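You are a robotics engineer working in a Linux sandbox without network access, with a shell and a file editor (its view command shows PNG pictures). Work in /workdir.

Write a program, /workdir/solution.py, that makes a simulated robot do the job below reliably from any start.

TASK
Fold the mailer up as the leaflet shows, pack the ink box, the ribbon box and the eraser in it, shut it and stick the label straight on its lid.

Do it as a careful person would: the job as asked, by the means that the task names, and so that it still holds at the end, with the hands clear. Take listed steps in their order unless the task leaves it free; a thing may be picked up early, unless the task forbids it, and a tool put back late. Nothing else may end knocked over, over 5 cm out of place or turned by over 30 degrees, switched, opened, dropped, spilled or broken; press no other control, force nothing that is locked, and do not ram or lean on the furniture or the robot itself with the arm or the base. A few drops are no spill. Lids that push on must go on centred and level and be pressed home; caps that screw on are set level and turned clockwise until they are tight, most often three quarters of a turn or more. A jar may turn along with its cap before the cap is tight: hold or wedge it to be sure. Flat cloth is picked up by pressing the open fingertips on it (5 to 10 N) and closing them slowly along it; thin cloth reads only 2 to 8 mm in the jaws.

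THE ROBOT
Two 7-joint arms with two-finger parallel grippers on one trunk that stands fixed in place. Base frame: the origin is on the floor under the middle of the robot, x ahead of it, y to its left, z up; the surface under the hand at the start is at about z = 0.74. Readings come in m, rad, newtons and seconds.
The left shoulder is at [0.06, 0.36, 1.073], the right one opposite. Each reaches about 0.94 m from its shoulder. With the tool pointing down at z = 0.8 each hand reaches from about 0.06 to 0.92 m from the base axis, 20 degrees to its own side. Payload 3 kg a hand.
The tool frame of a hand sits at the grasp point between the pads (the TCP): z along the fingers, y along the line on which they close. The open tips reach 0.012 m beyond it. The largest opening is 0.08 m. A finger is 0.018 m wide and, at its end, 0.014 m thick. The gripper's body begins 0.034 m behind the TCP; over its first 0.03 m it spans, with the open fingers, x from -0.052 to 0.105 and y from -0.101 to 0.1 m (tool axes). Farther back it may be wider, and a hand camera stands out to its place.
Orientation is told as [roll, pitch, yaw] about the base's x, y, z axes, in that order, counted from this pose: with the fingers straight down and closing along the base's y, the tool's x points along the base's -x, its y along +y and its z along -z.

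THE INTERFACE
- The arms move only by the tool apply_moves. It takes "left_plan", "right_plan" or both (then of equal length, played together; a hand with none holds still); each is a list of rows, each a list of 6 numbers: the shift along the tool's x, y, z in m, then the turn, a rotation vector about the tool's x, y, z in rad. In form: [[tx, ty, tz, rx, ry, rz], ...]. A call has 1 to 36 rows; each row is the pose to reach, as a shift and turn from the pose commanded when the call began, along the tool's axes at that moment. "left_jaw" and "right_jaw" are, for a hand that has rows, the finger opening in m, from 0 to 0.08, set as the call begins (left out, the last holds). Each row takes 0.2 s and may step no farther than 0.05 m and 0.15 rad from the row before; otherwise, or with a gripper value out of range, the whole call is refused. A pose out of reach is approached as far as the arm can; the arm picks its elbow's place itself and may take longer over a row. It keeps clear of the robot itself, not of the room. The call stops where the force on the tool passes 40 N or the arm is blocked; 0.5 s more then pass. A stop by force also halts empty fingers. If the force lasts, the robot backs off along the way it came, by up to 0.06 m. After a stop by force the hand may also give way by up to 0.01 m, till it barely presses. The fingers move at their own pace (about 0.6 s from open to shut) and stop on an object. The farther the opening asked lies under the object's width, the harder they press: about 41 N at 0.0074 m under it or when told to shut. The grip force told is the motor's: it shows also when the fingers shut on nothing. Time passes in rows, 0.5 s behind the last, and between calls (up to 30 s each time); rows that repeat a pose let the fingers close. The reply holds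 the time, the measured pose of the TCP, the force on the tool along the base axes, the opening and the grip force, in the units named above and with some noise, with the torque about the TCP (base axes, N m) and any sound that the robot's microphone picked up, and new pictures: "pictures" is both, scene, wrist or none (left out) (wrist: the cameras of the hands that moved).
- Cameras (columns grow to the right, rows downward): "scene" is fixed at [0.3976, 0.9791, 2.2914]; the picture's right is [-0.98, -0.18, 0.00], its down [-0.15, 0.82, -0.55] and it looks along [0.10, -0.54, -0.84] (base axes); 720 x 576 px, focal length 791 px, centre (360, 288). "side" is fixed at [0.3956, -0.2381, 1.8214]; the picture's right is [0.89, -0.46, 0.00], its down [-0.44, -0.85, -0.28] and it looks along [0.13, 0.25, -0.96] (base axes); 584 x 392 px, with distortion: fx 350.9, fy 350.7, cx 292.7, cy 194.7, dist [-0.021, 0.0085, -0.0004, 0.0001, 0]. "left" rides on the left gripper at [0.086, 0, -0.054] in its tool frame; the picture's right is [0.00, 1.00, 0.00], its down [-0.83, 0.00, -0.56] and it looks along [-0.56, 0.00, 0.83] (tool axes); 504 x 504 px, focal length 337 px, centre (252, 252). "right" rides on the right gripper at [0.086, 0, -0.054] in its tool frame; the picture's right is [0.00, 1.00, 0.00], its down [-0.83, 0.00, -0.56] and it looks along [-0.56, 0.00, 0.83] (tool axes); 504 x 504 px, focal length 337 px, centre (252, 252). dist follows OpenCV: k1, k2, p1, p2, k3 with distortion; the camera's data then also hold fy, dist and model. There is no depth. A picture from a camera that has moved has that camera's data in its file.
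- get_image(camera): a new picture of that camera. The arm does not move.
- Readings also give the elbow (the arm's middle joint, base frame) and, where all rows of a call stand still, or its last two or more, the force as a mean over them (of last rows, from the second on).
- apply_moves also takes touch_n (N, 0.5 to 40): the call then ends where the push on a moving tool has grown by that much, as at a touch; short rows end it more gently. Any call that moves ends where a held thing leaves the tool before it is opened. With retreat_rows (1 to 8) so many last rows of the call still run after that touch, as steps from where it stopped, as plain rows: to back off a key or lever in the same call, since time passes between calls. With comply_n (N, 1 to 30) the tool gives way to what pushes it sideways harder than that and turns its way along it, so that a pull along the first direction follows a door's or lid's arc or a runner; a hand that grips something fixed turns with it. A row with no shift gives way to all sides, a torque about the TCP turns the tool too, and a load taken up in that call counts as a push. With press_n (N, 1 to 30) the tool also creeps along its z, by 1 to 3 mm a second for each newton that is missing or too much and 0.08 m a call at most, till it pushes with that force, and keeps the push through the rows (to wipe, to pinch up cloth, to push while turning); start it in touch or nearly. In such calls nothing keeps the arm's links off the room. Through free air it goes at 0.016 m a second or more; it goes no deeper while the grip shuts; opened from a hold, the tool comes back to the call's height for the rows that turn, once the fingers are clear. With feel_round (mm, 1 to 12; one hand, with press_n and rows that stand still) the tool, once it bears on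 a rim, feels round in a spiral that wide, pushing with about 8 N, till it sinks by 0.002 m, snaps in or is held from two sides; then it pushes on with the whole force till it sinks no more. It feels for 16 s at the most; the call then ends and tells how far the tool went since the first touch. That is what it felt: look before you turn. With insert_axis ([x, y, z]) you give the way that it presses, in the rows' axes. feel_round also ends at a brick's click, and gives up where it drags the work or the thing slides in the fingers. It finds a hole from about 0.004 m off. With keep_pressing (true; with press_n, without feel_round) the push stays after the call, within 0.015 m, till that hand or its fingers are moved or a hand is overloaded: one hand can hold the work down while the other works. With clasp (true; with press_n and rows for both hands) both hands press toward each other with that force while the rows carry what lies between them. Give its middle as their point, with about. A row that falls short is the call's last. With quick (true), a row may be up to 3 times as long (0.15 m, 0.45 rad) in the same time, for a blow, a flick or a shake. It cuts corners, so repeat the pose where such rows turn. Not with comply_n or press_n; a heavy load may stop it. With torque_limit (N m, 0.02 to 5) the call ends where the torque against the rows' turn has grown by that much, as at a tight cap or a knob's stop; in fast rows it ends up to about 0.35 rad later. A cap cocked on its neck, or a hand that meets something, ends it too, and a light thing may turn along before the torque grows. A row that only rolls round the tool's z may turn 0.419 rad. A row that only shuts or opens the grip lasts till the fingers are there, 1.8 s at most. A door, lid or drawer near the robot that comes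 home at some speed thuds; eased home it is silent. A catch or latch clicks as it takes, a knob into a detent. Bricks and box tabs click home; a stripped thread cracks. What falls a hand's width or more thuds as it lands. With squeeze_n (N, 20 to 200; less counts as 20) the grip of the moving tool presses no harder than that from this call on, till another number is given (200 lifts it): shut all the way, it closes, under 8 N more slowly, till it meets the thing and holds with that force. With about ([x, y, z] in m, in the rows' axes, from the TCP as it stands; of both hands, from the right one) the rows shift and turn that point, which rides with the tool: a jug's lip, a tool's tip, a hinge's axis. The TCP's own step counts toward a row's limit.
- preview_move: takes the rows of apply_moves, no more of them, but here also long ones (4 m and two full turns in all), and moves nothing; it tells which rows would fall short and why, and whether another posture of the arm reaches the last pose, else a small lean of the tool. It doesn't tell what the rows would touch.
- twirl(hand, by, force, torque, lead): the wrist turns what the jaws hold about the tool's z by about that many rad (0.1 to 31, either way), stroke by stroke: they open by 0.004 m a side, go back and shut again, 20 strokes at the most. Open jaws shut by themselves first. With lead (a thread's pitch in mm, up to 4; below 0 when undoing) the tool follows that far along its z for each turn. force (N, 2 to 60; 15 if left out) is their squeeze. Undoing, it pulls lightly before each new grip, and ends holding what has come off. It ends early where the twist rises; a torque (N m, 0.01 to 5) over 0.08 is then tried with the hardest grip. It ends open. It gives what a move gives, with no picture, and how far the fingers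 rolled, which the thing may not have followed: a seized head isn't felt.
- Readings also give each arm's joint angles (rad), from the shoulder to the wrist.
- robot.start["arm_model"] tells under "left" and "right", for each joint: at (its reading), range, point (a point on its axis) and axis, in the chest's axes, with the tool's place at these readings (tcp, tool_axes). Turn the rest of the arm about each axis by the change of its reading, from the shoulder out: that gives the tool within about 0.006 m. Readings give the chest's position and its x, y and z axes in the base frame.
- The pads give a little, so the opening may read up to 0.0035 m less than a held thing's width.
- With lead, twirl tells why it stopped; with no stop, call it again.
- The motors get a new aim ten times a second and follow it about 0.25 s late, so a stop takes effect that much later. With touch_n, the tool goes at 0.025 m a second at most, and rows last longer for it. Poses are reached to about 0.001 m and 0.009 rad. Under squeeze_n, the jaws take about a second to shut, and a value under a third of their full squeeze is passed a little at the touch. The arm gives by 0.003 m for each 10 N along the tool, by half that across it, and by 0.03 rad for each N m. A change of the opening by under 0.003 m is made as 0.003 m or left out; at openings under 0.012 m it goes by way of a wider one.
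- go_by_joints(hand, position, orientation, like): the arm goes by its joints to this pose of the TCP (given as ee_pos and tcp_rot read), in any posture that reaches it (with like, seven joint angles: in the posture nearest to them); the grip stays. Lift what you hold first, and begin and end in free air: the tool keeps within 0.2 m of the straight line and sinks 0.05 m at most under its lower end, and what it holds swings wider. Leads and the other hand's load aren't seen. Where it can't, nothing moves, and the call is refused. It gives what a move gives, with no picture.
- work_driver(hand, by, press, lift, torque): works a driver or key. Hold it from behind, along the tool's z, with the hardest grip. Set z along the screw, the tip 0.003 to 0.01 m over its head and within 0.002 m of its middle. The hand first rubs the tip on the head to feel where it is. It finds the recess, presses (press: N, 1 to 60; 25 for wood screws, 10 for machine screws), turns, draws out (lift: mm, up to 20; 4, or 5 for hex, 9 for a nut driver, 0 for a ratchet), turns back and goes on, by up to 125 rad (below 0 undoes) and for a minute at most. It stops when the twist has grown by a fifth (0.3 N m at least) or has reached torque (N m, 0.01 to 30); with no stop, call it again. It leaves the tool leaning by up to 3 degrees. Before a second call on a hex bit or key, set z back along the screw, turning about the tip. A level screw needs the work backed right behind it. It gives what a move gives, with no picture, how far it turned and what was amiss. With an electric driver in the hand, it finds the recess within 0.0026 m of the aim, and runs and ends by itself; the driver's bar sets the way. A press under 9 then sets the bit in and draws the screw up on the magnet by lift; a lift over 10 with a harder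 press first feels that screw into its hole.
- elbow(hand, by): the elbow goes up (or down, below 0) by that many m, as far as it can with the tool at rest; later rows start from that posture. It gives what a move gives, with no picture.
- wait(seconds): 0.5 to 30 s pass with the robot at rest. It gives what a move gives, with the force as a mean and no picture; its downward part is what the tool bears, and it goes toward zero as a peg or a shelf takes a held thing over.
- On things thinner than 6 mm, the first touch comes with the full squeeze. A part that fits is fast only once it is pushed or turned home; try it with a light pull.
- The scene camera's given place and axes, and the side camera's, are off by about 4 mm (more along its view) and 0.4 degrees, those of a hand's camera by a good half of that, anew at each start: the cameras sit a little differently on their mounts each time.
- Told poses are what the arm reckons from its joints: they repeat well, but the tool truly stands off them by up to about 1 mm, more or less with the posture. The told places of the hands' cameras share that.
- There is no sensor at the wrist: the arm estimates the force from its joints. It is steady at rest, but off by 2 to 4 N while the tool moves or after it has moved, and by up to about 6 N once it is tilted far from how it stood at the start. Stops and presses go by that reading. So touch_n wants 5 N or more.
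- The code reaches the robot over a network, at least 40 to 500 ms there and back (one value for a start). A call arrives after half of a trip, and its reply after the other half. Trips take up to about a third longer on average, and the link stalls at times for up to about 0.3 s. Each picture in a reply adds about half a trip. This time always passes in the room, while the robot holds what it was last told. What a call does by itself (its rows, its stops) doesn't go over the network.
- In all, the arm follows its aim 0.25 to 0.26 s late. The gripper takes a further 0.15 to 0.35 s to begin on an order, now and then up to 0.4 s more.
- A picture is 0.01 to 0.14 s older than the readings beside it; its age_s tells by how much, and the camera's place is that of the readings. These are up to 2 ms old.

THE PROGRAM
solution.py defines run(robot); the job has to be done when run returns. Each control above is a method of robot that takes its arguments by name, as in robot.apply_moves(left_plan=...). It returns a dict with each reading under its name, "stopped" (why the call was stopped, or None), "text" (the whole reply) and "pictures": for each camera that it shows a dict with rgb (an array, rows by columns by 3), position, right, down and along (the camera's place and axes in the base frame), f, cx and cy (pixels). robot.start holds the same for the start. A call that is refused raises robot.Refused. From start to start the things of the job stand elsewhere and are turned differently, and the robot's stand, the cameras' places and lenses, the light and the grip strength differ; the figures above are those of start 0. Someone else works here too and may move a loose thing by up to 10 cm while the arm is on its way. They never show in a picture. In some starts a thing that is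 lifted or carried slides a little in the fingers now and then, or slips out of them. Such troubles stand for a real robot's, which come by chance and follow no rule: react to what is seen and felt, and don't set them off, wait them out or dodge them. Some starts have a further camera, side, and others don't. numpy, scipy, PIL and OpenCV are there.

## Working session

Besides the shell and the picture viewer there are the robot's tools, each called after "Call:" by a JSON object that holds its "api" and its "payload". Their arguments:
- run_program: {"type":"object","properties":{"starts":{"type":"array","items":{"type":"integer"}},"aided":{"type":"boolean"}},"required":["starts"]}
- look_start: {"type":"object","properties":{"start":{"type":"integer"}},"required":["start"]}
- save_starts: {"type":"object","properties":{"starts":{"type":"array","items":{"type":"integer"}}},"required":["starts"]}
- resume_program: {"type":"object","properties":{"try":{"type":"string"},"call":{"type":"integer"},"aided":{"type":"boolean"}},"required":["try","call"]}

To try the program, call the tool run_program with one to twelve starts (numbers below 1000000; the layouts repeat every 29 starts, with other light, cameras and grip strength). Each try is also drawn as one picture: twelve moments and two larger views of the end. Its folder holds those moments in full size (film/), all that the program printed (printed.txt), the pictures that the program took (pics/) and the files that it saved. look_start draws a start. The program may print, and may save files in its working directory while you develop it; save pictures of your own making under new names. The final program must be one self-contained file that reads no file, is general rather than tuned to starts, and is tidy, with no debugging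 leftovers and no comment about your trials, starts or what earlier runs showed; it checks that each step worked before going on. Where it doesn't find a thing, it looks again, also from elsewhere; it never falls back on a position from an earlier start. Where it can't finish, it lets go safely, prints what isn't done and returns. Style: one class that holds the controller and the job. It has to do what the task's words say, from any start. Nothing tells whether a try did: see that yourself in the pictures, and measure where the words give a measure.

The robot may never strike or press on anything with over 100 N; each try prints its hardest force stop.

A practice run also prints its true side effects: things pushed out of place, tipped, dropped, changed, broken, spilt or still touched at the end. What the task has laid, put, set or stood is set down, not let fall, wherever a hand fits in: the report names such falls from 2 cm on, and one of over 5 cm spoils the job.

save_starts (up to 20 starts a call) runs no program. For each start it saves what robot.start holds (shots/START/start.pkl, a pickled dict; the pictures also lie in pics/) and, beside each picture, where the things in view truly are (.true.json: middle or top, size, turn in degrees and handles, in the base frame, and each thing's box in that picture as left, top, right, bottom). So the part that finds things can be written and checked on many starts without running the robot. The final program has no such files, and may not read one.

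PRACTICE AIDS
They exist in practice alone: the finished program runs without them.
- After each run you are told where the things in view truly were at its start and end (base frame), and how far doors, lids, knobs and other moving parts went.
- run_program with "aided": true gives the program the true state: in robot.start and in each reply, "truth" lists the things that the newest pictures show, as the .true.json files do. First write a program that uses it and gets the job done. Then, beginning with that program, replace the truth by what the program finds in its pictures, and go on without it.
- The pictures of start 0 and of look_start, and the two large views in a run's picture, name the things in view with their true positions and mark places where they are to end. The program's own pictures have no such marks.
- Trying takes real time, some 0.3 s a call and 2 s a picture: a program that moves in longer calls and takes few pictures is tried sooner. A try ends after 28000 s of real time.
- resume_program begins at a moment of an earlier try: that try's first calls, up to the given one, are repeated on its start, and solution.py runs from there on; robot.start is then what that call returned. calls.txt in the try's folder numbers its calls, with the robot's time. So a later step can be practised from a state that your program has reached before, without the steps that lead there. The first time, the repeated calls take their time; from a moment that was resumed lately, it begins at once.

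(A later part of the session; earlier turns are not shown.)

Call:
{"api": "run_program", "payload": {"starts": [135,139,176,152,138,167,140,169,178], "aided": true}}

```text
start 135: the program ran to its end; ended at 1254 s after 564 calls; force stops 0; side effects: none; picture: runs/129_start135/film.png
truly, at the start (base frame, m): mailer middle [0.508, -0.154, 0.741], turned -111.0 degrees; ink box middle [0.475, 0.297, 0.749], turned 147.0 degrees; mailer inside top [0.512, -0.155, 0.743], turned -111.0 degrees; ribbon box middle [0.425, 0.112, 0.748], turned -18.0 degrees; eraser middle [0.513, -0.454, 0.748], turned -138.0 degrees; label middle [0.645, -0.428, 0.799], turned -75.0 degrees; mailer left inner wall middle [0.576, 0.018, 0.741], turned to -0.0 degrees (shut 90.0, open 0.0); mailer left wall top middle [0.564, -0.011, 0.741], turned to -0.0 degrees (shut 90.0, open 0.0); mailer left outer wall middle [0.553, -0.04, 0.741], turned to -0.0 degrees (shut 90.0, open 0.0); mailer left front ear middle [0.476, -0.021, 0.741], turned to -0.0 degrees (shut 90.0, open 0.0); mailer left back ear middle [0.623, -0.078, 0.741], turned to 0.0 degrees (shut 90.0, open 0.0); mailer front wall middle [0.434, -0.125, 0.741], turned to 0.0 degrees (shut 90.0, open 0.0); mailer left lid wing middle [0.694, -0.116, 0.741], turned to 0.0 degrees (shut 90.0, open 0.0); mailer back wall middle [0.583, -0.183, 0.741], turned to -0.0 degrees (shut 90.0, open 0.0); mailer right wall top middle [0.452, -0.297, 0.741], turned to -0.0 degrees (shut 90.0, open 0.0); mailer right inner wall middle [0.441, -0.326, 0.741], turned to -0.0 degrees (shut 90.0, open 0.0)
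truly, at the end (base frame, m): mailer middle [0.507, 0.039, 0.741], turned -86.0 degrees; ink box middle [0.51, 0.079, 0.752], turned -176.0 degrees; mailer inside top [0.511, 0.039, 0.743], turned -86.0 degrees; ribbon box middle [0.512, -0.004, 0.751], turned 3.0 degrees; eraser middle [0.514, 0.035, 0.751], turned -176.0 degrees; label middle [0.51, 0.018, 0.798], turned -86.0 degrees; label feeder middle [0.681, -0.418, 0.775], turned -75.0 degrees; mailer left wall top middle [0.501, 0.129, 0.799], turned to 87.3 degrees (shut 90.0, open 0.0); mailer left outer wall middle [0.501, 0.132, 0.77], turned to 89.5 degrees (shut 90.0, open 0.0); mailer left front ear middle [0.472, 0.127, 0.769], turned to 89.4 degrees (shut 90.0, open 0.0); mailer left inner wall middle [0.501, 0.125, 0.771], turned to 92.0 degrees (shut 90.0, open 0.0); mailer left back ear middle [0.529, 0.13, 0.768], turned to 89.4 degrees (shut 90.0, open 0.0); mailer left lid wing middle [0.503, 0.116, 0.776], turned to 103.3 degrees (shut 90.0, open 0.0); mailer right wall top middle [0.512, -0.052, 0.799], turned to 87.0 degrees (shut 90.0, open 0.0); mailer right outer wall middle [0.512, -0.055, 0.77], turned to 89.5 degrees (shut 90.0, open 0.0); mailer right front ear middle [0.483, -0.053, 0.769], turned to 89.4 degrees (shut 90.0, open 0.0)
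truly, parts that move: mailer left inner wall turns from 90 (shut) to 0 (open) degrees: -0 at the start, -0 to 154.6 on the way, 92 at the end; mailer left wall top turns from 90 (shut) to 0 (open) degrees: -0 at the start, -1.6 to 89.4 on the way, 87.3 at the end; mailer left outer wall turns from 90 (shut) to 0 (open) degrees: -0 at the start, -0 to 90.5 on the way, 89.5 at the end; mailer left front ear turns from 90 (shut) to 0 (open) degrees: -0 at the start, -30.2 to 147.1 on the way, 89.4 at the end; mailer left back ear turns from 90 (shut) to 0 (open) degrees: 0 at the start, -1.4 to 147.2 on the way, 89.4 at the end; mailer front wall turns from 90 (shut) to 0 (open) degrees: 0 at the start, 0 to 149.8 on the way, 89.3 at the end; mailer left lid wing turns from 90 (shut) to 0 (open) degrees: 0 at the start, 0 to 172 on the way, 103.3 at the end; mailer back wall turns from 90 (shut) to 0 (open) degrees: -0 at the start, -0 to 91.2 on the way, 91.2 at the end
done

start 139: the program ran to its end; ended at 1284 s after 602 calls; force stops 0; side effects: none; picture: runs/129_start139/film.png
truly, at the start (base frame, m): mailer middle [0.483, 0.024, 0.741], turned -17.0 degrees; ink box middle [0.526, 0.379, 0.749], turned -5.0 degrees; mailer inside top [0.484, 0.028, 0.743], turned -17.0 degrees; ribbon box middle [0.393, 0.361, 0.748], turned 154.0 degrees; eraser middle [0.435, -0.188, 0.748], turned 58.0 degrees; label middle [0.545, -0.194, 0.799], turned -108.0 degrees; label feeder middle [0.581, -0.205, 0.775], turned -108.0 degrees; mailer tuck flap middle [0.55, 0.247, 0.741], turned to -0.0 degrees (shut 90.0, open 0.0); mailer right front ear middle [0.568, -0.084, 0.741], turned to -0.0 degrees (shut 90.0, open 0.0); mailer lid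 middle [0.529, 0.176, 0.741], turned to -0.0 degrees (shut 90.0, open 0.0); mailer left lid wing middle [0.43, 0.206, 0.741], turned to 0.0 degrees (shut 90.0, open 0.0); mailer right inner wall middle [0.66, -0.03, 0.741], turned to -0.0 degrees (shut 90.0, open 0.0); mailer right wall top middle [0.63, -0.021, 0.741], turned to -0.0 degrees (shut 90.0, open 0.0); mailer right outer wall middle [0.599, -0.011, 0.741], turned to -0.0 degrees (shut 90.0, open 0.0); mailer right lid wing middle [0.627, 0.146, 0.741], turned to 0.0 degrees (shut 90.0, open 0.0); mailer front wall middle [0.46, -0.052, 0.741], turned to 0.0 degrees (shut 90.0, open 0.0)
truly, at the end (base frame, m): mailer middle [0.471, 0.166, 0.741], turned -87.0 degrees; ink box middle [0.473, 0.209, 0.752], turned 3.0 degrees; mailer inside top [0.475, 0.166, 0.743], turned -87.0 degrees; ribbon box middle [0.477, 0.122, 0.751], turned -177.0 degrees; eraser middle [0.479, 0.165, 0.751], turned 3.0 degrees; label middle [0.472, 0.147, 0.798], turned -87.0 degrees; label feeder middle [0.581, -0.205, 0.775], turned -108.0 degrees; mailer left wall top middle [0.466, 0.256, 0.799], turned to 87.8 degrees (shut 90.0, open 0.0); mailer left outer wall middle [0.466, 0.26, 0.77], turned to 89.5 degrees (shut 90.0, open 0.0); mailer left back ear middle [0.494, 0.258, 0.768], turned to 89.4 degrees (shut 90.0, open 0.0); mailer left inner wall middle [0.466, 0.253, 0.771], turned to 91.5 degrees (shut 90.0, open 0.0); mailer left front ear middle [0.436, 0.255, 0.769], turned to 89.4 degrees (shut 90.0, open 0.0); mailer left lid wing middle [0.467, 0.243, 0.776], turned to 103.2 degrees (shut 90.0, open 0.0)
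truly, parts that move: mailer tuck flap turns from 90 (shut) to 0 (open) degrees: -0 at the start, -2.5 to 113.2 on the way, 88 at the end; mailer right front ear turns from 90 (shut) to 0 (open) degrees: -0 at the start, -34.9 to 148.9 on the way, 89.4 at the end; mailer lid turns from 90 (shut) to 0 (open) degrees: -0 at the start, -57.6 to 91.5 on the way, 91.5 at the end; mailer left lid wing turns from 90 (shut) to 0 (open) degrees: 0 at the start, -0.1 to 172 on the way, 103.2 at the end; mailer right inner wall turns from 90 (shut) to 0 (open) degrees: -0 at the start, -0.1 to 154.4 on the way, 92.4 at the end; mailer right wall top turns from 90 (shut) to 0 (open) degrees: -0 at the start, -0.6 to 90.1 on the way, 86.9 at the end; mailer right outer wall turns from 90 (shut) to 0 (open) degrees: -0 at the start, -0 to 90.5 on the way, 89.5 at the end; mailer right lid wing turns from 90 (shut) to 0 (open) degrees: 0 at the start, -0.5 to 168.3 on the way, 88.9 at the end
trouble: the eraser has slipped out
done

start 176: the program ran to its end; ended at 844 s after 402 calls; force stops 2, the hardest at 41 N; side effects: none; picture: runs/129_start176/film.png
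truly, at the start (base frame, m): mailer middle [0.476, 0.051, 0.741], turned 28.0 degrees; ink box middle [0.423, 0.411, 0.749], turned -11.0 degrees; mailer inside top [0.474, 0.054, 0.743], turned 28.0 degrees; ribbon box middle [0.545, 0.335, 0.748], turned 27.0 degrees; eraser middle [0.308, -0.22, 0.748], turned -180.0 degrees; label middle [0.375, -0.295, 0.799], turned -88.0 degrees; label feeder middle [0.413, -0.294, 0.775], turned -88.0 degrees; mailer right lid wing middle [0.491, 0.239, 0.741], turned to 0.0 degrees (shut 90.0, open 0.0); mailer tuck flap middle [0.365, 0.256, 0.741], turned to -0.0 degrees (shut 90.0, open 0.0); mailer lid middle [0.4, 0.19, 0.741], turned to -0.0 degrees (shut 90.0, open 0.0); mailer left front ear middle [0.414, -0.072, 0.741], turned to -0.0 degrees (shut 90.0, open 0.0); mailer front wall middle [0.514, -0.019, 0.741], turned to 0.0 degrees (shut 90.0, open 0.0); mailer right back ear middle [0.537, 0.173, 0.741], turned to 0.0 degrees (shut 90.0, open 0.0); mailer back wall middle [0.438, 0.121, 0.741], turned to -0.0 degrees (shut 90.0, open 0.0); mailer left lid wing middle [0.31, 0.142, 0.741], turned to 0.0 degrees (shut 90.0, open 0.0); mailer right front ear middle [0.612, 0.035, 0.741], turned to -0.0 degrees (shut 90.0, open 0.0)
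truly, at the end (base frame, m): mailer middle [0.365, 0.09, 0.741], turned -86.0 degrees; ink box middle [0.423, 0.411, 0.749], turned -11.0 degrees; mailer inside top [0.369, 0.09, 0.743], turned -86.0 degrees; ribbon box middle [0.545, 0.335, 0.748], turned 27.0 degrees; eraser middle [0.53, -0.199, 0.748], turned -179.0 degrees; label middle [0.375, -0.295, 0.799], turned -88.0 degrees; mailer left inner wall middle [0.352, 0.272, 0.754], turned to 25.1 degrees (shut 90.0, open 0.0); mailer left wall top middle [0.354, 0.244, 0.742], turned to 1.2 degrees (shut 90.0, open 0.0); mailer left outer wall middle [0.356, 0.212, 0.742], turned to 0.1 degrees (shut 90.0, open 0.0); mailer left front ear middle [0.329, 0.184, 0.769], turned to 74.8 degrees (shut 90.0, open 0.0); mailer left back ear middle [0.389, 0.187, 0.769], turned to 76.6 degrees (shut 90.0, open 0.0); mailer left lid wing middle [0.435, 0.198, 0.843], turned to 0.0 degrees (shut 90.0, open 0.0); mailer right lid wing middle [0.449, -0.007, 0.843], turned to -0.0 degrees (shut 90.0, open 0.0); mailer tuck flap middle [0.478, 0.098, 0.908], turned to -1.3 degrees (shut 90.0, open 0.0); mailer right wall top middle [0.372, 0.0, 0.799], turned to 89.7 degrees (shut 90.0, open 0.0); mailer lid middle [0.442, 0.096, 0.842], turned to -26.7 degrees (shut 90.0, open 0.0)
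truly, parts that move: mailer right lid wing turns from 90 (shut) to 0 (open) degrees: 0 at the start, 0 to 0 on the way, -0 at the end; mailer tuck flap turns from 90 (shut) to 0 (open) degrees: -0 at the start, -2.6 to 8.9 on the way, -1.3 at the end; mailer lid turns from 90 (shut) to 0 (open) degrees: -0 at the start, -58.2 to 38.5 on the way, -26.7 at the end; mailer left front ear turns from 90 (shut) to 0 (open) degrees: -0 at the start, -33.3 to 146.8 on the way, 74.8 at the end; mailer front wall turns from 90 (shut) to 0 (open) degrees: 0 at the start, 0 to 150.7 on the way, 90.1 at the end; mailer right back ear turns from 90 (shut) to 0 (open) degrees: 0 at the start, -0.4 to 145 on the way, 89.4 at the end; mailer back wall turns from 90 (shut) to 0 (open) degrees: -0 at the start, -0 to 88.3 on the way, 88.3 at the end; mailer left lid wing turns from 90 (shut) to 0 (open) degrees: 0 at the start, 0 to 0 on the way, 0 at the end
trouble: a pose is out of reach
trouble: a pose is out of reach
trouble: a pose is out of reach
trouble: a pose is out of reach
trouble: a pose is out of reach
trouble: a pose is out of reach
not done: roll sides, pack items, shut lid, stick label

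start 152: the program ran to its end; ended at 1233 s after 592 calls; force stops 0; side effects: none; picture: runs/129_start152/film.png
truly, at the start (base frame, m): mailer middle [0.363, 0.064, 0.741], turned -100.0 degrees; ink box middle [0.329, 0.321, 0.749], turned 30.0 degrees; mailer inside top [0.366, 0.064, 0.743], turned -100.0 degrees; ribbon box middle [0.566, 0.289, 0.748], turned -138.0 degrees; eraser middle [0.325, -0.27, 0.748], turned 105.0 degrees; label middle [0.449, -0.319, 0.799], turned -118.0 degrees; mailer right lid wing middle [0.501, -0.064, 0.741], turned to 0.0 degrees (shut 90.0, open 0.0); mailer right back ear middle [0.42, -0.06, 0.741], turned to 0.0 degrees (shut 90.0, open 0.0); mailer tuck flap middle [0.592, 0.024, 0.741], turned to -0.0 degrees (shut 90.0, open 0.0); mailer lid middle [0.519, 0.037, 0.741], turned to -0.0 degrees (shut 90.0, open 0.0); label feeder middle [0.482, -0.337, 0.775], turned -118.0 degrees; mailer left inner wall middle [0.395, 0.246, 0.741], turned to -0.0 degrees (shut 90.0, open 0.0); mailer left back ear middle [0.46, 0.161, 0.741], turned to 0.0 degrees (shut 90.0, open 0.0); mailer left wall top middle [0.389, 0.216, 0.741], turned to -0.0 degrees (shut 90.0, open 0.0); mailer left lid wing middle [0.537, 0.138, 0.741], turned to 0.0 degrees (shut 90.0, open 0.0); mailer right wall top middle [0.336, -0.087, 0.741], turned to -0.0 degrees (shut 90.0, open 0.0)
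truly, at the end (base frame, m): mailer middle [0.396, 0.043, 0.741], turned -84.0 degrees; ink box middle [0.399, 0.083, 0.752], turned 4.0 degrees; mailer inside top [0.4, 0.043, 0.743], turned -84.0 degrees; ribbon box middle [0.403, 0.002, 0.751], turned 4.0 degrees; eraser middle [0.404, 0.04, 0.751], turned 6.0 degrees; label middle [0.398, 0.023, 0.798], turned -84.0 degrees; label feeder middle [0.482, -0.337, 0.775], turned -118.0 degrees; mailer left wall top middle [0.387, 0.132, 0.799], turned to 88.1 degrees (shut 90.0, open 0.0); mailer left back ear middle [0.415, 0.135, 0.768], turned to 89.4 degrees (shut 90.0, open 0.0); mailer left outer wall middle [0.386, 0.136, 0.77], turned to 89.5 degrees (shut 90.0, open 0.0); mailer left inner wall middle [0.387, 0.128, 0.771], turned to 91.2 degrees (shut 90.0, open 0.0); mailer left lid wing middle [0.389, 0.12, 0.776], turned to 103.2 degrees (shut 90.0, open 0.0); mailer right wall top middle [0.405, -0.047, 0.799], turned to 87.4 degrees (shut 90.0, open 0.0); mailer left front ear middle [0.358, 0.129, 0.769], turned to 89.4 degrees (shut 90.0, open 0.0); mailer right outer wall middle [0.405, -0.051, 0.77], turned to 89.5 degrees (shut 90.0, open 0.0); mailer right back ear middle [0.433, -0.044, 0.768], turned to 89.4 degrees (shut 90.0, open 0.0)
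truly, parts that move: mailer right lid wing turns from 90 (shut) to 0 (open) degrees: 0 at the start, -0.4 to 172 on the way, 91.9 at the end; mailer right back ear turns from 90 (shut) to 0 (open) degrees: 0 at the start, -1.5 to 147.9 on the way, 89.4 at the end; mailer tuck flap turns from 90 (shut) to 0 (open) degrees: -0 at the start, -2.5 to 112.9 on the way, 88 at the end; mailer lid turns from 90 (shut) to 0 (open) degrees: -0 at the start, -57.8 to 91.5 on the way, 91.5 at the end; mailer left inner wall turns from 90 (shut) to 0 (open) degrees: -0 at the start, -0 to 154.6 on the way, 91.2 at the end; mailer left back ear turns from 90 (shut) to 0 (open) degrees: 0 at the start, -1.4 to 147.1 on the way, 89.4 at the end; mailer left wall top turns from 90 (shut) to 0 (open) degrees: -0 at the start, -1.5 to 90.3 on the way, 88.1 at the end; mailer left lid wing turns from 90 (shut) to 0 (open) degrees: 0 at the start, 0 to 172 on the way, 103.2 at the end
trouble: the ribbon box was not caught
done

start 138: the program ran to its end; ended at 1206 s after 581 calls; force stops 0; side effects: none; picture: runs/129_start138/film.png
truly, at the start (base frame, m): mailer middle [0.475, -0.057, 0.741], turned -82.0 degrees; ink box middle [0.33, 0.28, 0.749], turned 89.0 degrees; mailer inside top [0.479, -0.056, 0.743], turned -82.0 degrees; ribbon box middle [0.523, 0.218, 0.748], turned -14.0 degrees; eraser middle [0.287, -0.267, 0.748], turned -151.0 degrees; label middle [0.377, -0.411, 0.799], turned -88.0 degrees; mailer left back ear middle [0.538, 0.065, 0.741], turned to 0.0 degrees (shut 90.0, open 0.0); mailer left inner wall middle [0.45, 0.126, 0.741], turned to -0.0 degrees (shut 90.0, open 0.0); mailer left wall top middle [0.455,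 0.095, 0.741], turned to -0.0 degrees (shut 90.0, open 0.0); mailer left outer wall middle [0.459, 0.064, 0.741], turned to -0.0 degrees (shut 90.0, open 0.0); label feeder middle [0.415, -0.41, 0.775], turned -88.0 degrees; mailer left lid wing middle [0.619, 0.066, 0.741], turned to 0.0 degrees (shut 90.0, open 0.0); mailer right inner wall middle [0.5, -0.24, 0.741], turned to -0.0 degrees (shut 90.0, open 0.0); mailer right wall top middle [0.496, -0.209, 0.741], turned to -0.0 degrees (shut 90.0, open 0.0); mailer left front ear middle [0.382, 0.044, 0.741], turned to -0.0 degrees (shut 90.0, open 0.0); mailer right outer wall middle [0.492, -0.178, 0.741], turned to -0.0 degrees (shut 90.0, open 0.0)
truly, at the end (base frame, m): mailer middle [0.445, 0.039, 0.741], turned -88.0 degrees; ink box middle [0.45, 0.08, 0.752], turned -178.0 degrees; mailer inside top [0.449, 0.039, 0.743], turned -88.0 degrees; ribbon box middle [0.45, -0.005, 0.751], turned 2.0 degrees; eraser middle [0.453, 0.034, 0.751], turned -178.0 degrees; label middle [0.446, 0.018, 0.798], turned -86.0 degrees; label feeder middle [0.415, -0.41, 0.775], turned -88.0 degrees; mailer left wall top middle [0.442, 0.129, 0.799], turned to 87.9 degrees (shut 90.0, open 0.0); mailer left outer wall middle [0.442, 0.132, 0.77], turned to 89.5 degrees (shut 90.0, open 0.0); mailer left back ear middle [0.471, 0.13, 0.768], turned to 89.4 degrees (shut 90.0, open 0.0); mailer left inner wall middle [0.443, 0.125, 0.771], turned to 91.4 degrees (shut 90.0, open 0.0); mailer left lid wing middle [0.444, 0.116, 0.776], turned to 103.3 degrees (shut 90.0, open 0.0); mailer left front ear middle [0.413, 0.128, 0.769], turned to 89.4 degrees (shut 90.0, open 0.0); mailer right wall top middle [0.448, -0.051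, 0.799], turned to 87.0 degrees (shut 90.0, open 0.0); mailer right outer wall middle [0.449, -0.055, 0.77], turned to 89.5 degrees (shut 90.0, open 0.0); mailer right back ear middle [0.477, -0.05, 0.768], turned to 89.4 degrees (shut 90.0, open 0.0)
truly, parts that move: mailer left back ear turns from 90 (shut) to 0 (open) degrees: 0 at the start, -0.6 to 145.3 on the way, 89.4 at the end; mailer left inner wall turns from 90 (shut) to 0 (open) degrees: -0 at the start, -0 to 154.6 on the way, 91.4 at the end; mailer left wall top turns from 90 (shut) to 0 (open) degrees: -0 at the start, -1.7 to 90.2 on the way, 87.9 at the end; mailer left outer wall turns from 90 (shut) to 0 (open) degrees: -0 at the start, -0 to 90.5 on the way, 89.5 at the end; mailer left lid wing turns from 90 (shut) to 0 (open) degrees: 0 at the start, 0 to 172 on the way, 103.3 at the end; mailer right inner wall turns from 90 (shut) to 0 (open) degrees: -0 at the start, -0.1 to 154.5 on the way, 92.2 at the end; mailer right wall top turns from 90 (shut) to 0 (open) degrees: -0 at the start, -1.5 to 90.5 on the way, 87 at the end; mailer left front ear turns from 90 (shut) to 0 (open) degrees: -0 at the start, -32.5 to 148.4 on the way, 89.4 at the end
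done

start 167: the program ran to its end; ended at 1275 s after 598 calls; force stops 0; side effects: none; picture: runs/129_start167/film.png
truly, at the start (base frame, m): mailer middle [0.475, -0.057, 0.741], turned -82.0 degrees; ink box middle [0.33, 0.28, 0.749], turned 89.0 degrees; mailer inside top [0.479, -0.056, 0.743], turned -82.0 degrees; ribbon box middle [0.523, 0.218, 0.748], turned -14.0 degrees; eraser middle [0.287, -0.267, 0.748], turned -151.0 degrees; label middle [0.377, -0.411, 0.799], turned -88.0 degrees; mailer right inner wall middle [0.5, -0.24, 0.741], turned to -0.0 degrees (shut 90.0, open 0.0); mailer right wall top middle [0.496, -0.209, 0.741], turned to -0.0 degrees (shut 90.0, open 0.0); mailer right outer wall middle [0.492, -0.178, 0.741], turned to -0.0 degrees (shut 90.0, open 0.0); mailer right back ear middle [0.568, -0.158, 0.741], turned to 0.0 degrees (shut 90.0, open 0.0); mailer left inner wall middle [0.45, 0.126, 0.741], turned to -0.0 degrees (shut 90.0, open 0.0); label feeder middle [0.415, -0.41, 0.775], turned -88.0 degrees; mailer left wall top middle [0.455, 0.095, 0.741], turned to -0.0 degrees (shut 90.0, open 0.0); mailer left back ear middle [0.538, 0.065, 0.741], turned to 0.0 degrees (shut 90.0, open 0.0); mailer left outer wall middle [0.459, 0.064, 0.741], turned to -0.0 degrees (shut 90.0, open 0.0); mailer right lid wing middle [0.647, -0.137, 0.741], turned to 0.0 degrees (shut 90.0, open 0.0)
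truly, at the end (base frame, m): mailer middle [0.449, 0.038, 0.741], turned -86.0 degrees; ink box middle [0.449, 0.077, 0.752], turned -175.0 degrees; mailer inside top [0.453, 0.038, 0.743], turned -86.0 degrees; ribbon box middle [0.455, -0.006, 0.751], turned 4.0 degrees; eraser middle [0.456, 0.033, 0.751], turned -176.0 degrees; label middle [0.45, 0.018, 0.798], turned -86.0 degrees; label feeder middle [0.415, -0.41, 0.775], turned -88.0 degrees; mailer left wall top middle [0.442, 0.127, 0.799], turned to 87.2 degrees (shut 90.0, open 0.0); mailer left outer wall middle [0.442, 0.131, 0.77], turned to 89.5 degrees (shut 90.0, open 0.0); mailer left back ear middle [0.471, 0.13, 0.768], turned to 89.4 degrees (shut 90.0, open 0.0); mailer left inner wall middle [0.443, 0.124, 0.771], turned to 92.1 degrees (shut 90.0, open 0.0); mailer left lid wing middle [0.444, 0.115, 0.776], turned to 103.2 degrees (shut 90.0, open 0.0); mailer left front ear middle [0.413, 0.125, 0.769], turned to 89.4 degrees (shut 90.0, open 0.0); mailer right wall top middle [0.456, -0.052, 0.799], turned to 87.0 degrees (shut 90.0, open 0.0); mailer right outer wall middle [0.456, -0.056, 0.77], turned to 89.5 degrees (shut 90.0, open 0.0); mailer right front ear middle [0.427, -0.055, 0.769], turned to 89.4 degrees (shut 90.0, open 0.0)
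truly, parts that move: mailer right inner wall turns from 90 (shut) to 0 (open) degrees: -0 at the start, -0.1 to 154.6 on the way, 92.2 at the end; mailer right wall top turns from 90 (shut) to 0 (open) degrees: -0 at the start, -1.5 to 90.2 on the way, 87 at the end; mailer right outer wall turns from 90 (shut) to 0 (open) degrees: -0 at the start, -0 to 90.5 on the way, 89.5 at the end; mailer right back ear turns from 90 (shut) to 0 (open) degrees: 0 at the start, -1.3 to 143 on the way, 89.4 at the end; mailer left inner wall turns from 90 (shut) to 0 (open) degrees: -0 at the start, -0 to 154.5 on the way, 92.1 at the end; mailer left wall top turns from 90 (shut) to 0 (open) degrees: -0 at the start, -1.5 to 89.7 on the way, 87.2 at the end; mailer left back ear turns from 90 (shut) to 0 (open) degrees: 0 at the start, -1.3 to 146.6 on the way, 89.4 at the end; mailer left outer wall turns from 90 (shut) to 0 (open) degrees: -0 at the start, -0 to 90.5 on the way, 89.5 at the end
done

start 140: the program ran to its end; ended at 1359 s after 621 calls; force stops 0; side effects: none; picture: runs/129_start140/film.png
truly, at the start (base frame, m): mailer middle [0.348, -0.107, 0.741], turned -74.0 degrees; ink box middle [0.369, 0.189, 0.749], turned 75.0 degrees; mailer inside top [0.352, -0.106, 0.743], turned -74.0 degrees; ribbon box middle [0.52, 0.144, 0.748], turned 113.0 degrees; eraser middle [0.239, -0.312, 0.748], turned 71.0 degrees; label middle [0.518, -0.308, 0.799], turned -70.0 degrees; mailer left lid wing middle [0.472, 0.036, 0.741], turned to 0.0 degrees (shut 90.0, open 0.0); label feeder middle [0.553, -0.296, 0.775], turned -70.0 degrees; mailer right inner wall middle [0.4, -0.284, 0.741], turned to -0.0 degrees (shut 90.0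, open 0.0); leaflet middle [0.782, 0.008, 0.873], turned -92.0 degrees; mailer tuck flap middle [0.572, -0.042, 0.741], turned to -0.0 degrees (shut 90.0, open 0.0); mailer right wall top middle [0.391, -0.254, 0.741], turned to -0.0 degrees (shut 90.0, open 0.0); mailer right outer wall middle [0.383, -0.224, 0.741], turned to -0.0 degrees (shut 90.0, open 0.0); mailer lid middle [0.501, -0.062, 0.741], turned to -0.0 degrees (shut 90.0, open 0.0); mailer left back ear middle [0.392, 0.023, 0.741], turned to 0.0 degrees (shut 90.0, open 0.0); mailer right back ear middle [0.455, -0.193, 0.741], turned to 0.0 degrees (shut 90.0, open 0.0)
truly, at the end (base frame, m): mailer middle [0.38, 0.05, 0.741], turned -87.0 degrees; ink box middle [0.383, 0.091, 0.752], turned -177.0 degrees; mailer inside top [0.384, 0.051, 0.743], turned -87.0 degrees; ribbon box middle [0.383, 0.007, 0.751], turned -178.0 degrees; eraser middle [0.388, 0.049, 0.751], turned 3.0 degrees; label middle [0.382, 0.031, 0.798], turned -87.0 degrees; label feeder middle [0.553, -0.296, 0.775], turned -70.0 degrees; mailer left wall top middle [0.376, 0.141, 0.799], turned to 88.5 degrees (shut 90.0, open 0.0); mailer left back ear middle [0.404, 0.142, 0.768], turned to 89.4 degrees (shut 90.0, open 0.0); mailer left outer wall middle [0.376, 0.144, 0.77], turned to 89.5 degrees (shut 90.0, open 0.0); mailer left inner wall middle [0.376, 0.137, 0.771], turned to 90.8 degrees (shut 90.0, open 0.0); mailer left lid wing middle [0.377, 0.128, 0.776], turned to 103.2 degrees (shut 90.0, open 0.0); mailer left front ear middle [0.346, 0.139, 0.769], turned to 89.4 degrees (shut 90.0, open 0.0); mailer right wall top middle [0.385, -0.04, 0.799], turned to 87.6 degrees (shut 90.0, open 0.0); mailer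 right back ear middle [0.413, -0.038, 0.768], turned to 89.4 degrees (shut 90.0, open 0.0); mailer right outer wall middle [0.385, -0.043, 0.77], turned to 89.5 degrees (shut 90.0, open 0.0)
truly, parts that move: mailer left lid wing turns from 90 (shut) to 0 (open) degrees: 0 at the start, 0 to 172 on the way, 103.2 at the end; mailer right inner wall turns from 90 (shut) to 0 (open) degrees: -0 at the start, -0.1 to 154.5 on the way, 91.7 at the end; mailer tuck flap turns from 90 (shut) to 0 (open) degrees: -0 at the start, -2.5 to 113.2 on the way, 88 at the end; mailer right wall top turns from 90 (shut) to 0 (open) degrees: -0 at the start, -1.4 to 90.1 on the way, 87.6 at the end; mailer right outer wall turns from 90 (shut) to 0 (open) degrees: -0 at the start, -0.1 to 90.8 on the way, 89.5 at the end; mailer lid turns from 90 (shut) to 0 (open) degrees: -0 at the start, -57.8 to 91.5 on the way, 91.5 at the end; mailer left back ear turns from 90 (shut) to 0 (open) degrees: 0 at the start, -0.8 to 147.9 on the way, 89.4 at the end; mailer right back ear turns from 90 (shut) to 0 (open) degrees: 0 at the start, -0.8 to 144.5 on the way, 89.4 at the end
done

start 169: the program ran to its end; ended at 1535 s after 645 calls; force stops 0; side effects: none; picture: runs/129_start169/film.png
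truly, at the start (base frame, m): mailer middle [0.348, -0.107, 0.741], turned -74.0 degrees; ink box middle [0.369, 0.189, 0.749], turned 75.0 degrees; mailer inside top [0.352, -0.106, 0.743], turned -74.0 degrees; ribbon box middle [0.52, 0.144, 0.748], turned 113.0 degrees; eraser middle [0.239, -0.312, 0.748], turned 71.0 degrees; label middle [0.518, -0.308, 0.799], turned -70.0 degrees; label feeder middle [0.553, -0.296, 0.775], turned -70.0 degrees; mailer right inner wall middle [0.4, -0.284, 0.741], turned to -0.0 degrees (shut 90.0, open 0.0); mailer right wall top middle [0.391, -0.254, 0.741], turned to -0.0 degrees (shut 90.0, open 0.0); mailer right back ear middle [0.455, -0.193, 0.741], turned to 0.0 degrees (shut 90.0, open 0.0); mailer right outer wall middle [0.383, -0.224, 0.741], turned to -0.0 degrees (shut 90.0, open 0.0); mailer left lid wing middle [0.472, 0.036, 0.741], turned to 0.0 degrees (shut 90.0, open 0.0); mailer right lid wing middle [0.53, -0.161, 0.741], turned to 0.0 degrees (shut 90.0, open 0.0); mailer tuck flap middle [0.572, -0.042, 0.741], turned to -0.0 degrees (shut 90.0, open 0.0); mailer right front ear middle [0.304, -0.237, 0.741], turned to -0.0 degrees (shut 90.0, open 0.0); mailer left back ear middle [0.392, 0.023, 0.741], turned to 0.0 degrees (shut 90.0, open 0.0)
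truly, at the end (base frame, m): mailer middle [0.373, 0.083, 0.741], turned -87.0 degrees; ink box middle [0.377, 0.123, 0.752], turned -177.0 degrees; mailer inside top [0.377, 0.083, 0.743], turned -87.0 degrees; ribbon box middle [0.378, 0.04, 0.751], turned -177.0 degrees; eraser middle [0.378, 0.081, 0.751], turned 4.0 degrees; label middle [0.375, 0.064, 0.798], turned -86.0 degrees; label feeder middle [0.553, -0.296, 0.775], turned -70.0 degrees; mailer left wall top middle [0.368, 0.173, 0.799], turned to 87.7 degrees (shut 90.0, open 0.0); mailer left back ear middle [0.397, 0.174, 0.768], turned to 89.4 degrees (shut 90.0, open 0.0); mailer left outer wall middle [0.368, 0.176, 0.77], turned to 89.5 degrees (shut 90.0, open 0.0); mailer left inner wall middle [0.369, 0.169, 0.771], turned to 91.6 degrees (shut 90.0, open 0.0); mailer left lid wing middle [0.37, 0.16, 0.776], turned to 103.2 degrees (shut 90.0, open 0.0); mailer left front ear middle [0.339, 0.171, 0.769], turned to 89.4 degrees (shut 90.0, open 0.0)
truly, parts that move: mailer right inner wall turns from 90 (shut) to 0 (open) degrees: -0 at the start, -0.1 to 154.5 on the way, 92.4 at the end; mailer right wall top turns from 90 (shut) to 0 (open) degrees: -0 at the start, -1.6 to 89.8 on the way, 86.8 at the end; mailer right back ear turns from 90 (shut) to 0 (open) degrees: 0 at the start, 0 to 148.7 on the way, 89.4 at the end; mailer right outer wall turns from 90 (shut) to 0 (open) degrees: -0 at the start, -0 to 90.5 on the way, 89.5 at the end; mailer left lid wing turns from 90 (shut) to 0 (open) degrees: 0 at the start, 0 to 172 on the way, 103.2 at the end; mailer right lid wing turns from 90 (shut) to 0 (open) degrees: 0 at the start, -1 to 172 on the way, 93.1 at the end; mailer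 tuck flap turns from 90 (shut) to 0 (open) degrees: -0 at the start, -2.6 to 112.9 on the way, 88 at the end; mailer right front ear turns from 90 (shut) to 0 (open) degrees: -0 at the start, -34.7 to 146.6 on the way, 89.4 at the end
done

start 178: the program ran to its end; ended at 1381 s after 610 calls; force stops 0; side effects: none; picture: runs/129_start178/film.png
truly, at the start (base frame, m): mailer middle [0.413, -0.049, 0.741], turned 19.0 degrees; ink box middle [0.361, 0.313, 0.749], turned -81.0 degrees; mailer inside top [0.412, -0.045, 0.743], turned 19.0 degrees; ribbon box middle [0.539, 0.192, 0.748], turned 159.0 degrees; eraser middle [0.341, -0.247, 0.748], turned -28.0 degrees; label middle [0.38, -0.369, 0.799], turned -82.0 degrees; mailer right lid wing middle [0.458, 0.135, 0.741], turned to 0.0 degrees (shut 90.0, open 0.0); mailer front wall middle [0.44, -0.124, 0.741], turned to 0.0 degrees (shut 90.0, open 0.0); label feeder middle [0.417, -0.364, 0.775], turned -82.0 degrees; mailer right back ear middle [0.494, 0.062, 0.741], turned to 0.0 degrees (shut 90.0, open 0.0); mailer right front ear middle [0.545, -0.086, 0.741], turned to -0.0 degrees (shut 90.0, open 0.0); mailer right inner wall middle [0.588, 0.012, 0.741], turned to -0.0 degrees (shut 90.0, open 0.0); mailer left front ear middle [0.333, -0.16, 0.741], turned to -0.0 degrees (shut 90.0, open 0.0); mailer right wall top middle [0.559, 0.002, 0.741], turned to -0.0 degrees (shut 90.0, open 0.0); mailer right outer wall middle [0.529, -0.009, 0.741], turned to -0.0 degrees (shut 90.0, open 0.0); mailer left outer wall middle [0.298, -0.089, 0.741], turned to -0.0 degrees (shut 90.0, open 0.0)
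truly, at the end (base frame, m): mailer middle [0.385, 0.018, 0.741], turned -84.0 degrees; ink box middle [0.386, 0.061, 0.752], turned 6.0 degrees; mailer inside top [0.389, 0.019, 0.743], turned -84.0 degrees; ribbon box middle [0.391, -0.022, 0.751], turned -174.0 degrees; eraser middle [0.395, 0.017, 0.751], turned 6.0 degrees; label middle [0.385, -0.001, 0.798], turned -83.0 degrees; label feeder middle [0.417, -0.364, 0.775], turned -82.0 degrees; mailer left wall top middle [0.375, 0.108, 0.799], turned to 87.9 degrees (shut 90.0, open 0.0); mailer right wall top middle [0.396, -0.071, 0.799], turned to 87.1 degrees (shut 90.0, open 0.0); mailer left back ear middle [0.404, 0.111, 0.768], turned to 89.4 degrees (shut 90.0, open 0.0); mailer left outer wall middle [0.375, 0.111, 0.77], turned to 89.5 degrees (shut 90.0, open 0.0); mailer left inner wall middle [0.376, 0.104, 0.771], turned to 91.4 degrees (shut 90.0, open 0.0); mailer left lid wing middle [0.378, 0.095, 0.776], turned to 103.2 degrees (shut 90.0, open 0.0); mailer right outer wall middle [0.396, -0.074, 0.77], turned to 89.5 degrees (shut 90.0, open 0.0); mailer right back ear middle [0.424, -0.068, 0.768], turned to 89.4 degrees (shut 90.0, open 0.0); mailer right inner wall middle [0.395, -0.067, 0.771], turned to 92.1 degrees (shut 90.0, open 0.0)
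truly, parts that move: mailer right lid wing turns from 90 (shut) to 0 (open) degrees: 0 at the start, -0.3 to 172 on the way, 92.2 at the end; mailer front wall turns from 90 (shut) to 0 (open) degrees: 0 at the start, 0 to 150.7 on the way, 89.3 at the end; mailer right back ear turns from 90 (shut) to 0 (open) degrees: 0 at the start, 0 to 145.2 on the way, 89.4 at the end; mailer right front ear turns from 90 (shut) to 0 (open) degrees: -0 at the start, -33.8 to 146.5 on the way, 89.4 at the end; mailer right inner wall turns from 90 (shut) to 0 (open) degrees: -0 at the start, -0.1 to 154.6 on the way, 92.1 at the end; mailer left front ear turns from 90 (shut) to 0 (open) degrees: -0 at the start, -33.8 to 144 on the way, 89.4 at the end; mailer right wall top turns from 90 (shut) to 0 (open) degrees: -0 at the start, -0.5 to 90.4 on the way, 87.1 at the end; mailer right outer wall turns from 90 (shut) to 0 (open) degrees: -0 at the start, -0.1 to 90.5 on the way, 89.5 at the end
done
```

```bash
cd /workdir; ls; ls runs | tail -15; cat runs/129_start176/marks.txt; cat runs/129_start176/printed.txt | tail -30
```

```text
__pycache__
dev
pics
runs
shots
solution.py
src
src_119
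src_120
src_128
start0
tmp
128_start147
128_start149
128_start150
128_start171
128_start179
128_start208
129_start135
129_start138
129_start139
129_start140
129_start152
129_start167
129_start169
129_start176
129_start178
[10] 15s label spot 1.99  M(-0,-2,1 y-1 t0) 
[34] 61s label spot 1.98  M(-0,-2,1 y-1 t0) 
[57] 107s label spot 2.06  M(1,-2,2 y-0 t0) 
[82] 163s label spot 2.06  M(1,-3,1 y-1 t0) 
[136] 280s inspect 0.96 front=68 |  M(-0,0,2 y-1 t0) 
[136] 280s ok  M(-0,0,2 y-1 t0) 
[177] 372s inspect 0.91 front=67 lid=19 tuck=1 back=52 |  M(-0,-0,2 y-0 t0) lid=18 tuck=1
[177] 372s ok  M(-0,-0,2 y-0 t0) lid=18 tuck=1
[201] 420s inspect 0.89 back=52 lid=19 tuck=2 Lfe=-15 Rfe=-13 front=87 |  M(-0,-0,2 y-1 t0) Lfe=-13 lid=18 Rfe=-13 tuck=1
[201] 420s ok  M(-0,-0,2 y-1 t0) Lfe=-13 lid=18 Rfe=-13 tuck=1
[225] 474s inspect 0.90 front=80 back=61 lid=15 tuck=2 Lfe=73 Lbe=73 |  M(-1,-0,2 y-1 t0) Lbe=77 Lfe=76 lid=16 Rfe=-13 tuck=1
[225] 474s ok  M(-1,-0,2 y-1 t0) Lbe=77 Lfe=76 lid=16 Rfe=-13 tuck=1
[248] 525s inspect 0.83 front=85 back=62 lid=14 tuck=3 Rfe=74 Rbe=79 |  M(-0,-0,2 y-1 t0) Lbe=76 Lfe=76 lid=16 Rbe=76 Rfe=76 tuck=1
[248] 525s ok  M(-0,-0,2 y-1 t0) Lbe=76 Lfe=76 lid=16 Rbe=76 Rfe=76 tuck=1
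[301] 640s click  M(-19,-1,2 y0 t0) back=86 front=88 Lbe=76 lid=11 Rbe=90 Rfe=90 Ri=99 Ro=90 Rr=82 | heard: click
[315] 668s inspect 0.71 lid=-31 tuck=2 Ro=91 Rr=88 Ri=92 |  M(0,-1,1 y-0 t0) Lbe=76 Lfe=76 lid=-28 Rbe=89 Ri=88 Ro=90 Rr=91 tuck=-2
[315] 668s ok  M(0,-1,1 y-0 t0) Lbe=76 Lfe=76 lid=-28 Rbe=89 Ri=88 Ro=90 Rr=91 tuck=-2
[373] 792s inspect 0.76 lid=-29 tuck=2 Lo=4 Lr=-5 Li=-2 |  M(1,-1,1 y-1 t0) Lbe=77 Lfe=75 lid=-27 Rbe=89 Ri=89 Ro=90 Rr=90 tuck=-1
[402] 844s work()  M(10,1,1 y1 t0) Lbe=77 Lfe=75 Li=25 Lr=1 lid=-27 Rr=90 tuck=-1 | left hand out of reach, approached as far as the arm can: row 1 (row 1: the arm would meet the robot's body; short by 0.016 m and 0.0 rad)
trouble: a pose is out of reach
trouble: a pose is out of reach
trouble: a pose is out of reach
trouble: a pose is out of reach
trouble: a pose is out of reach
trouble: a pose is out of reach
not done: roll sides, pack items, shut lid, stick label
```

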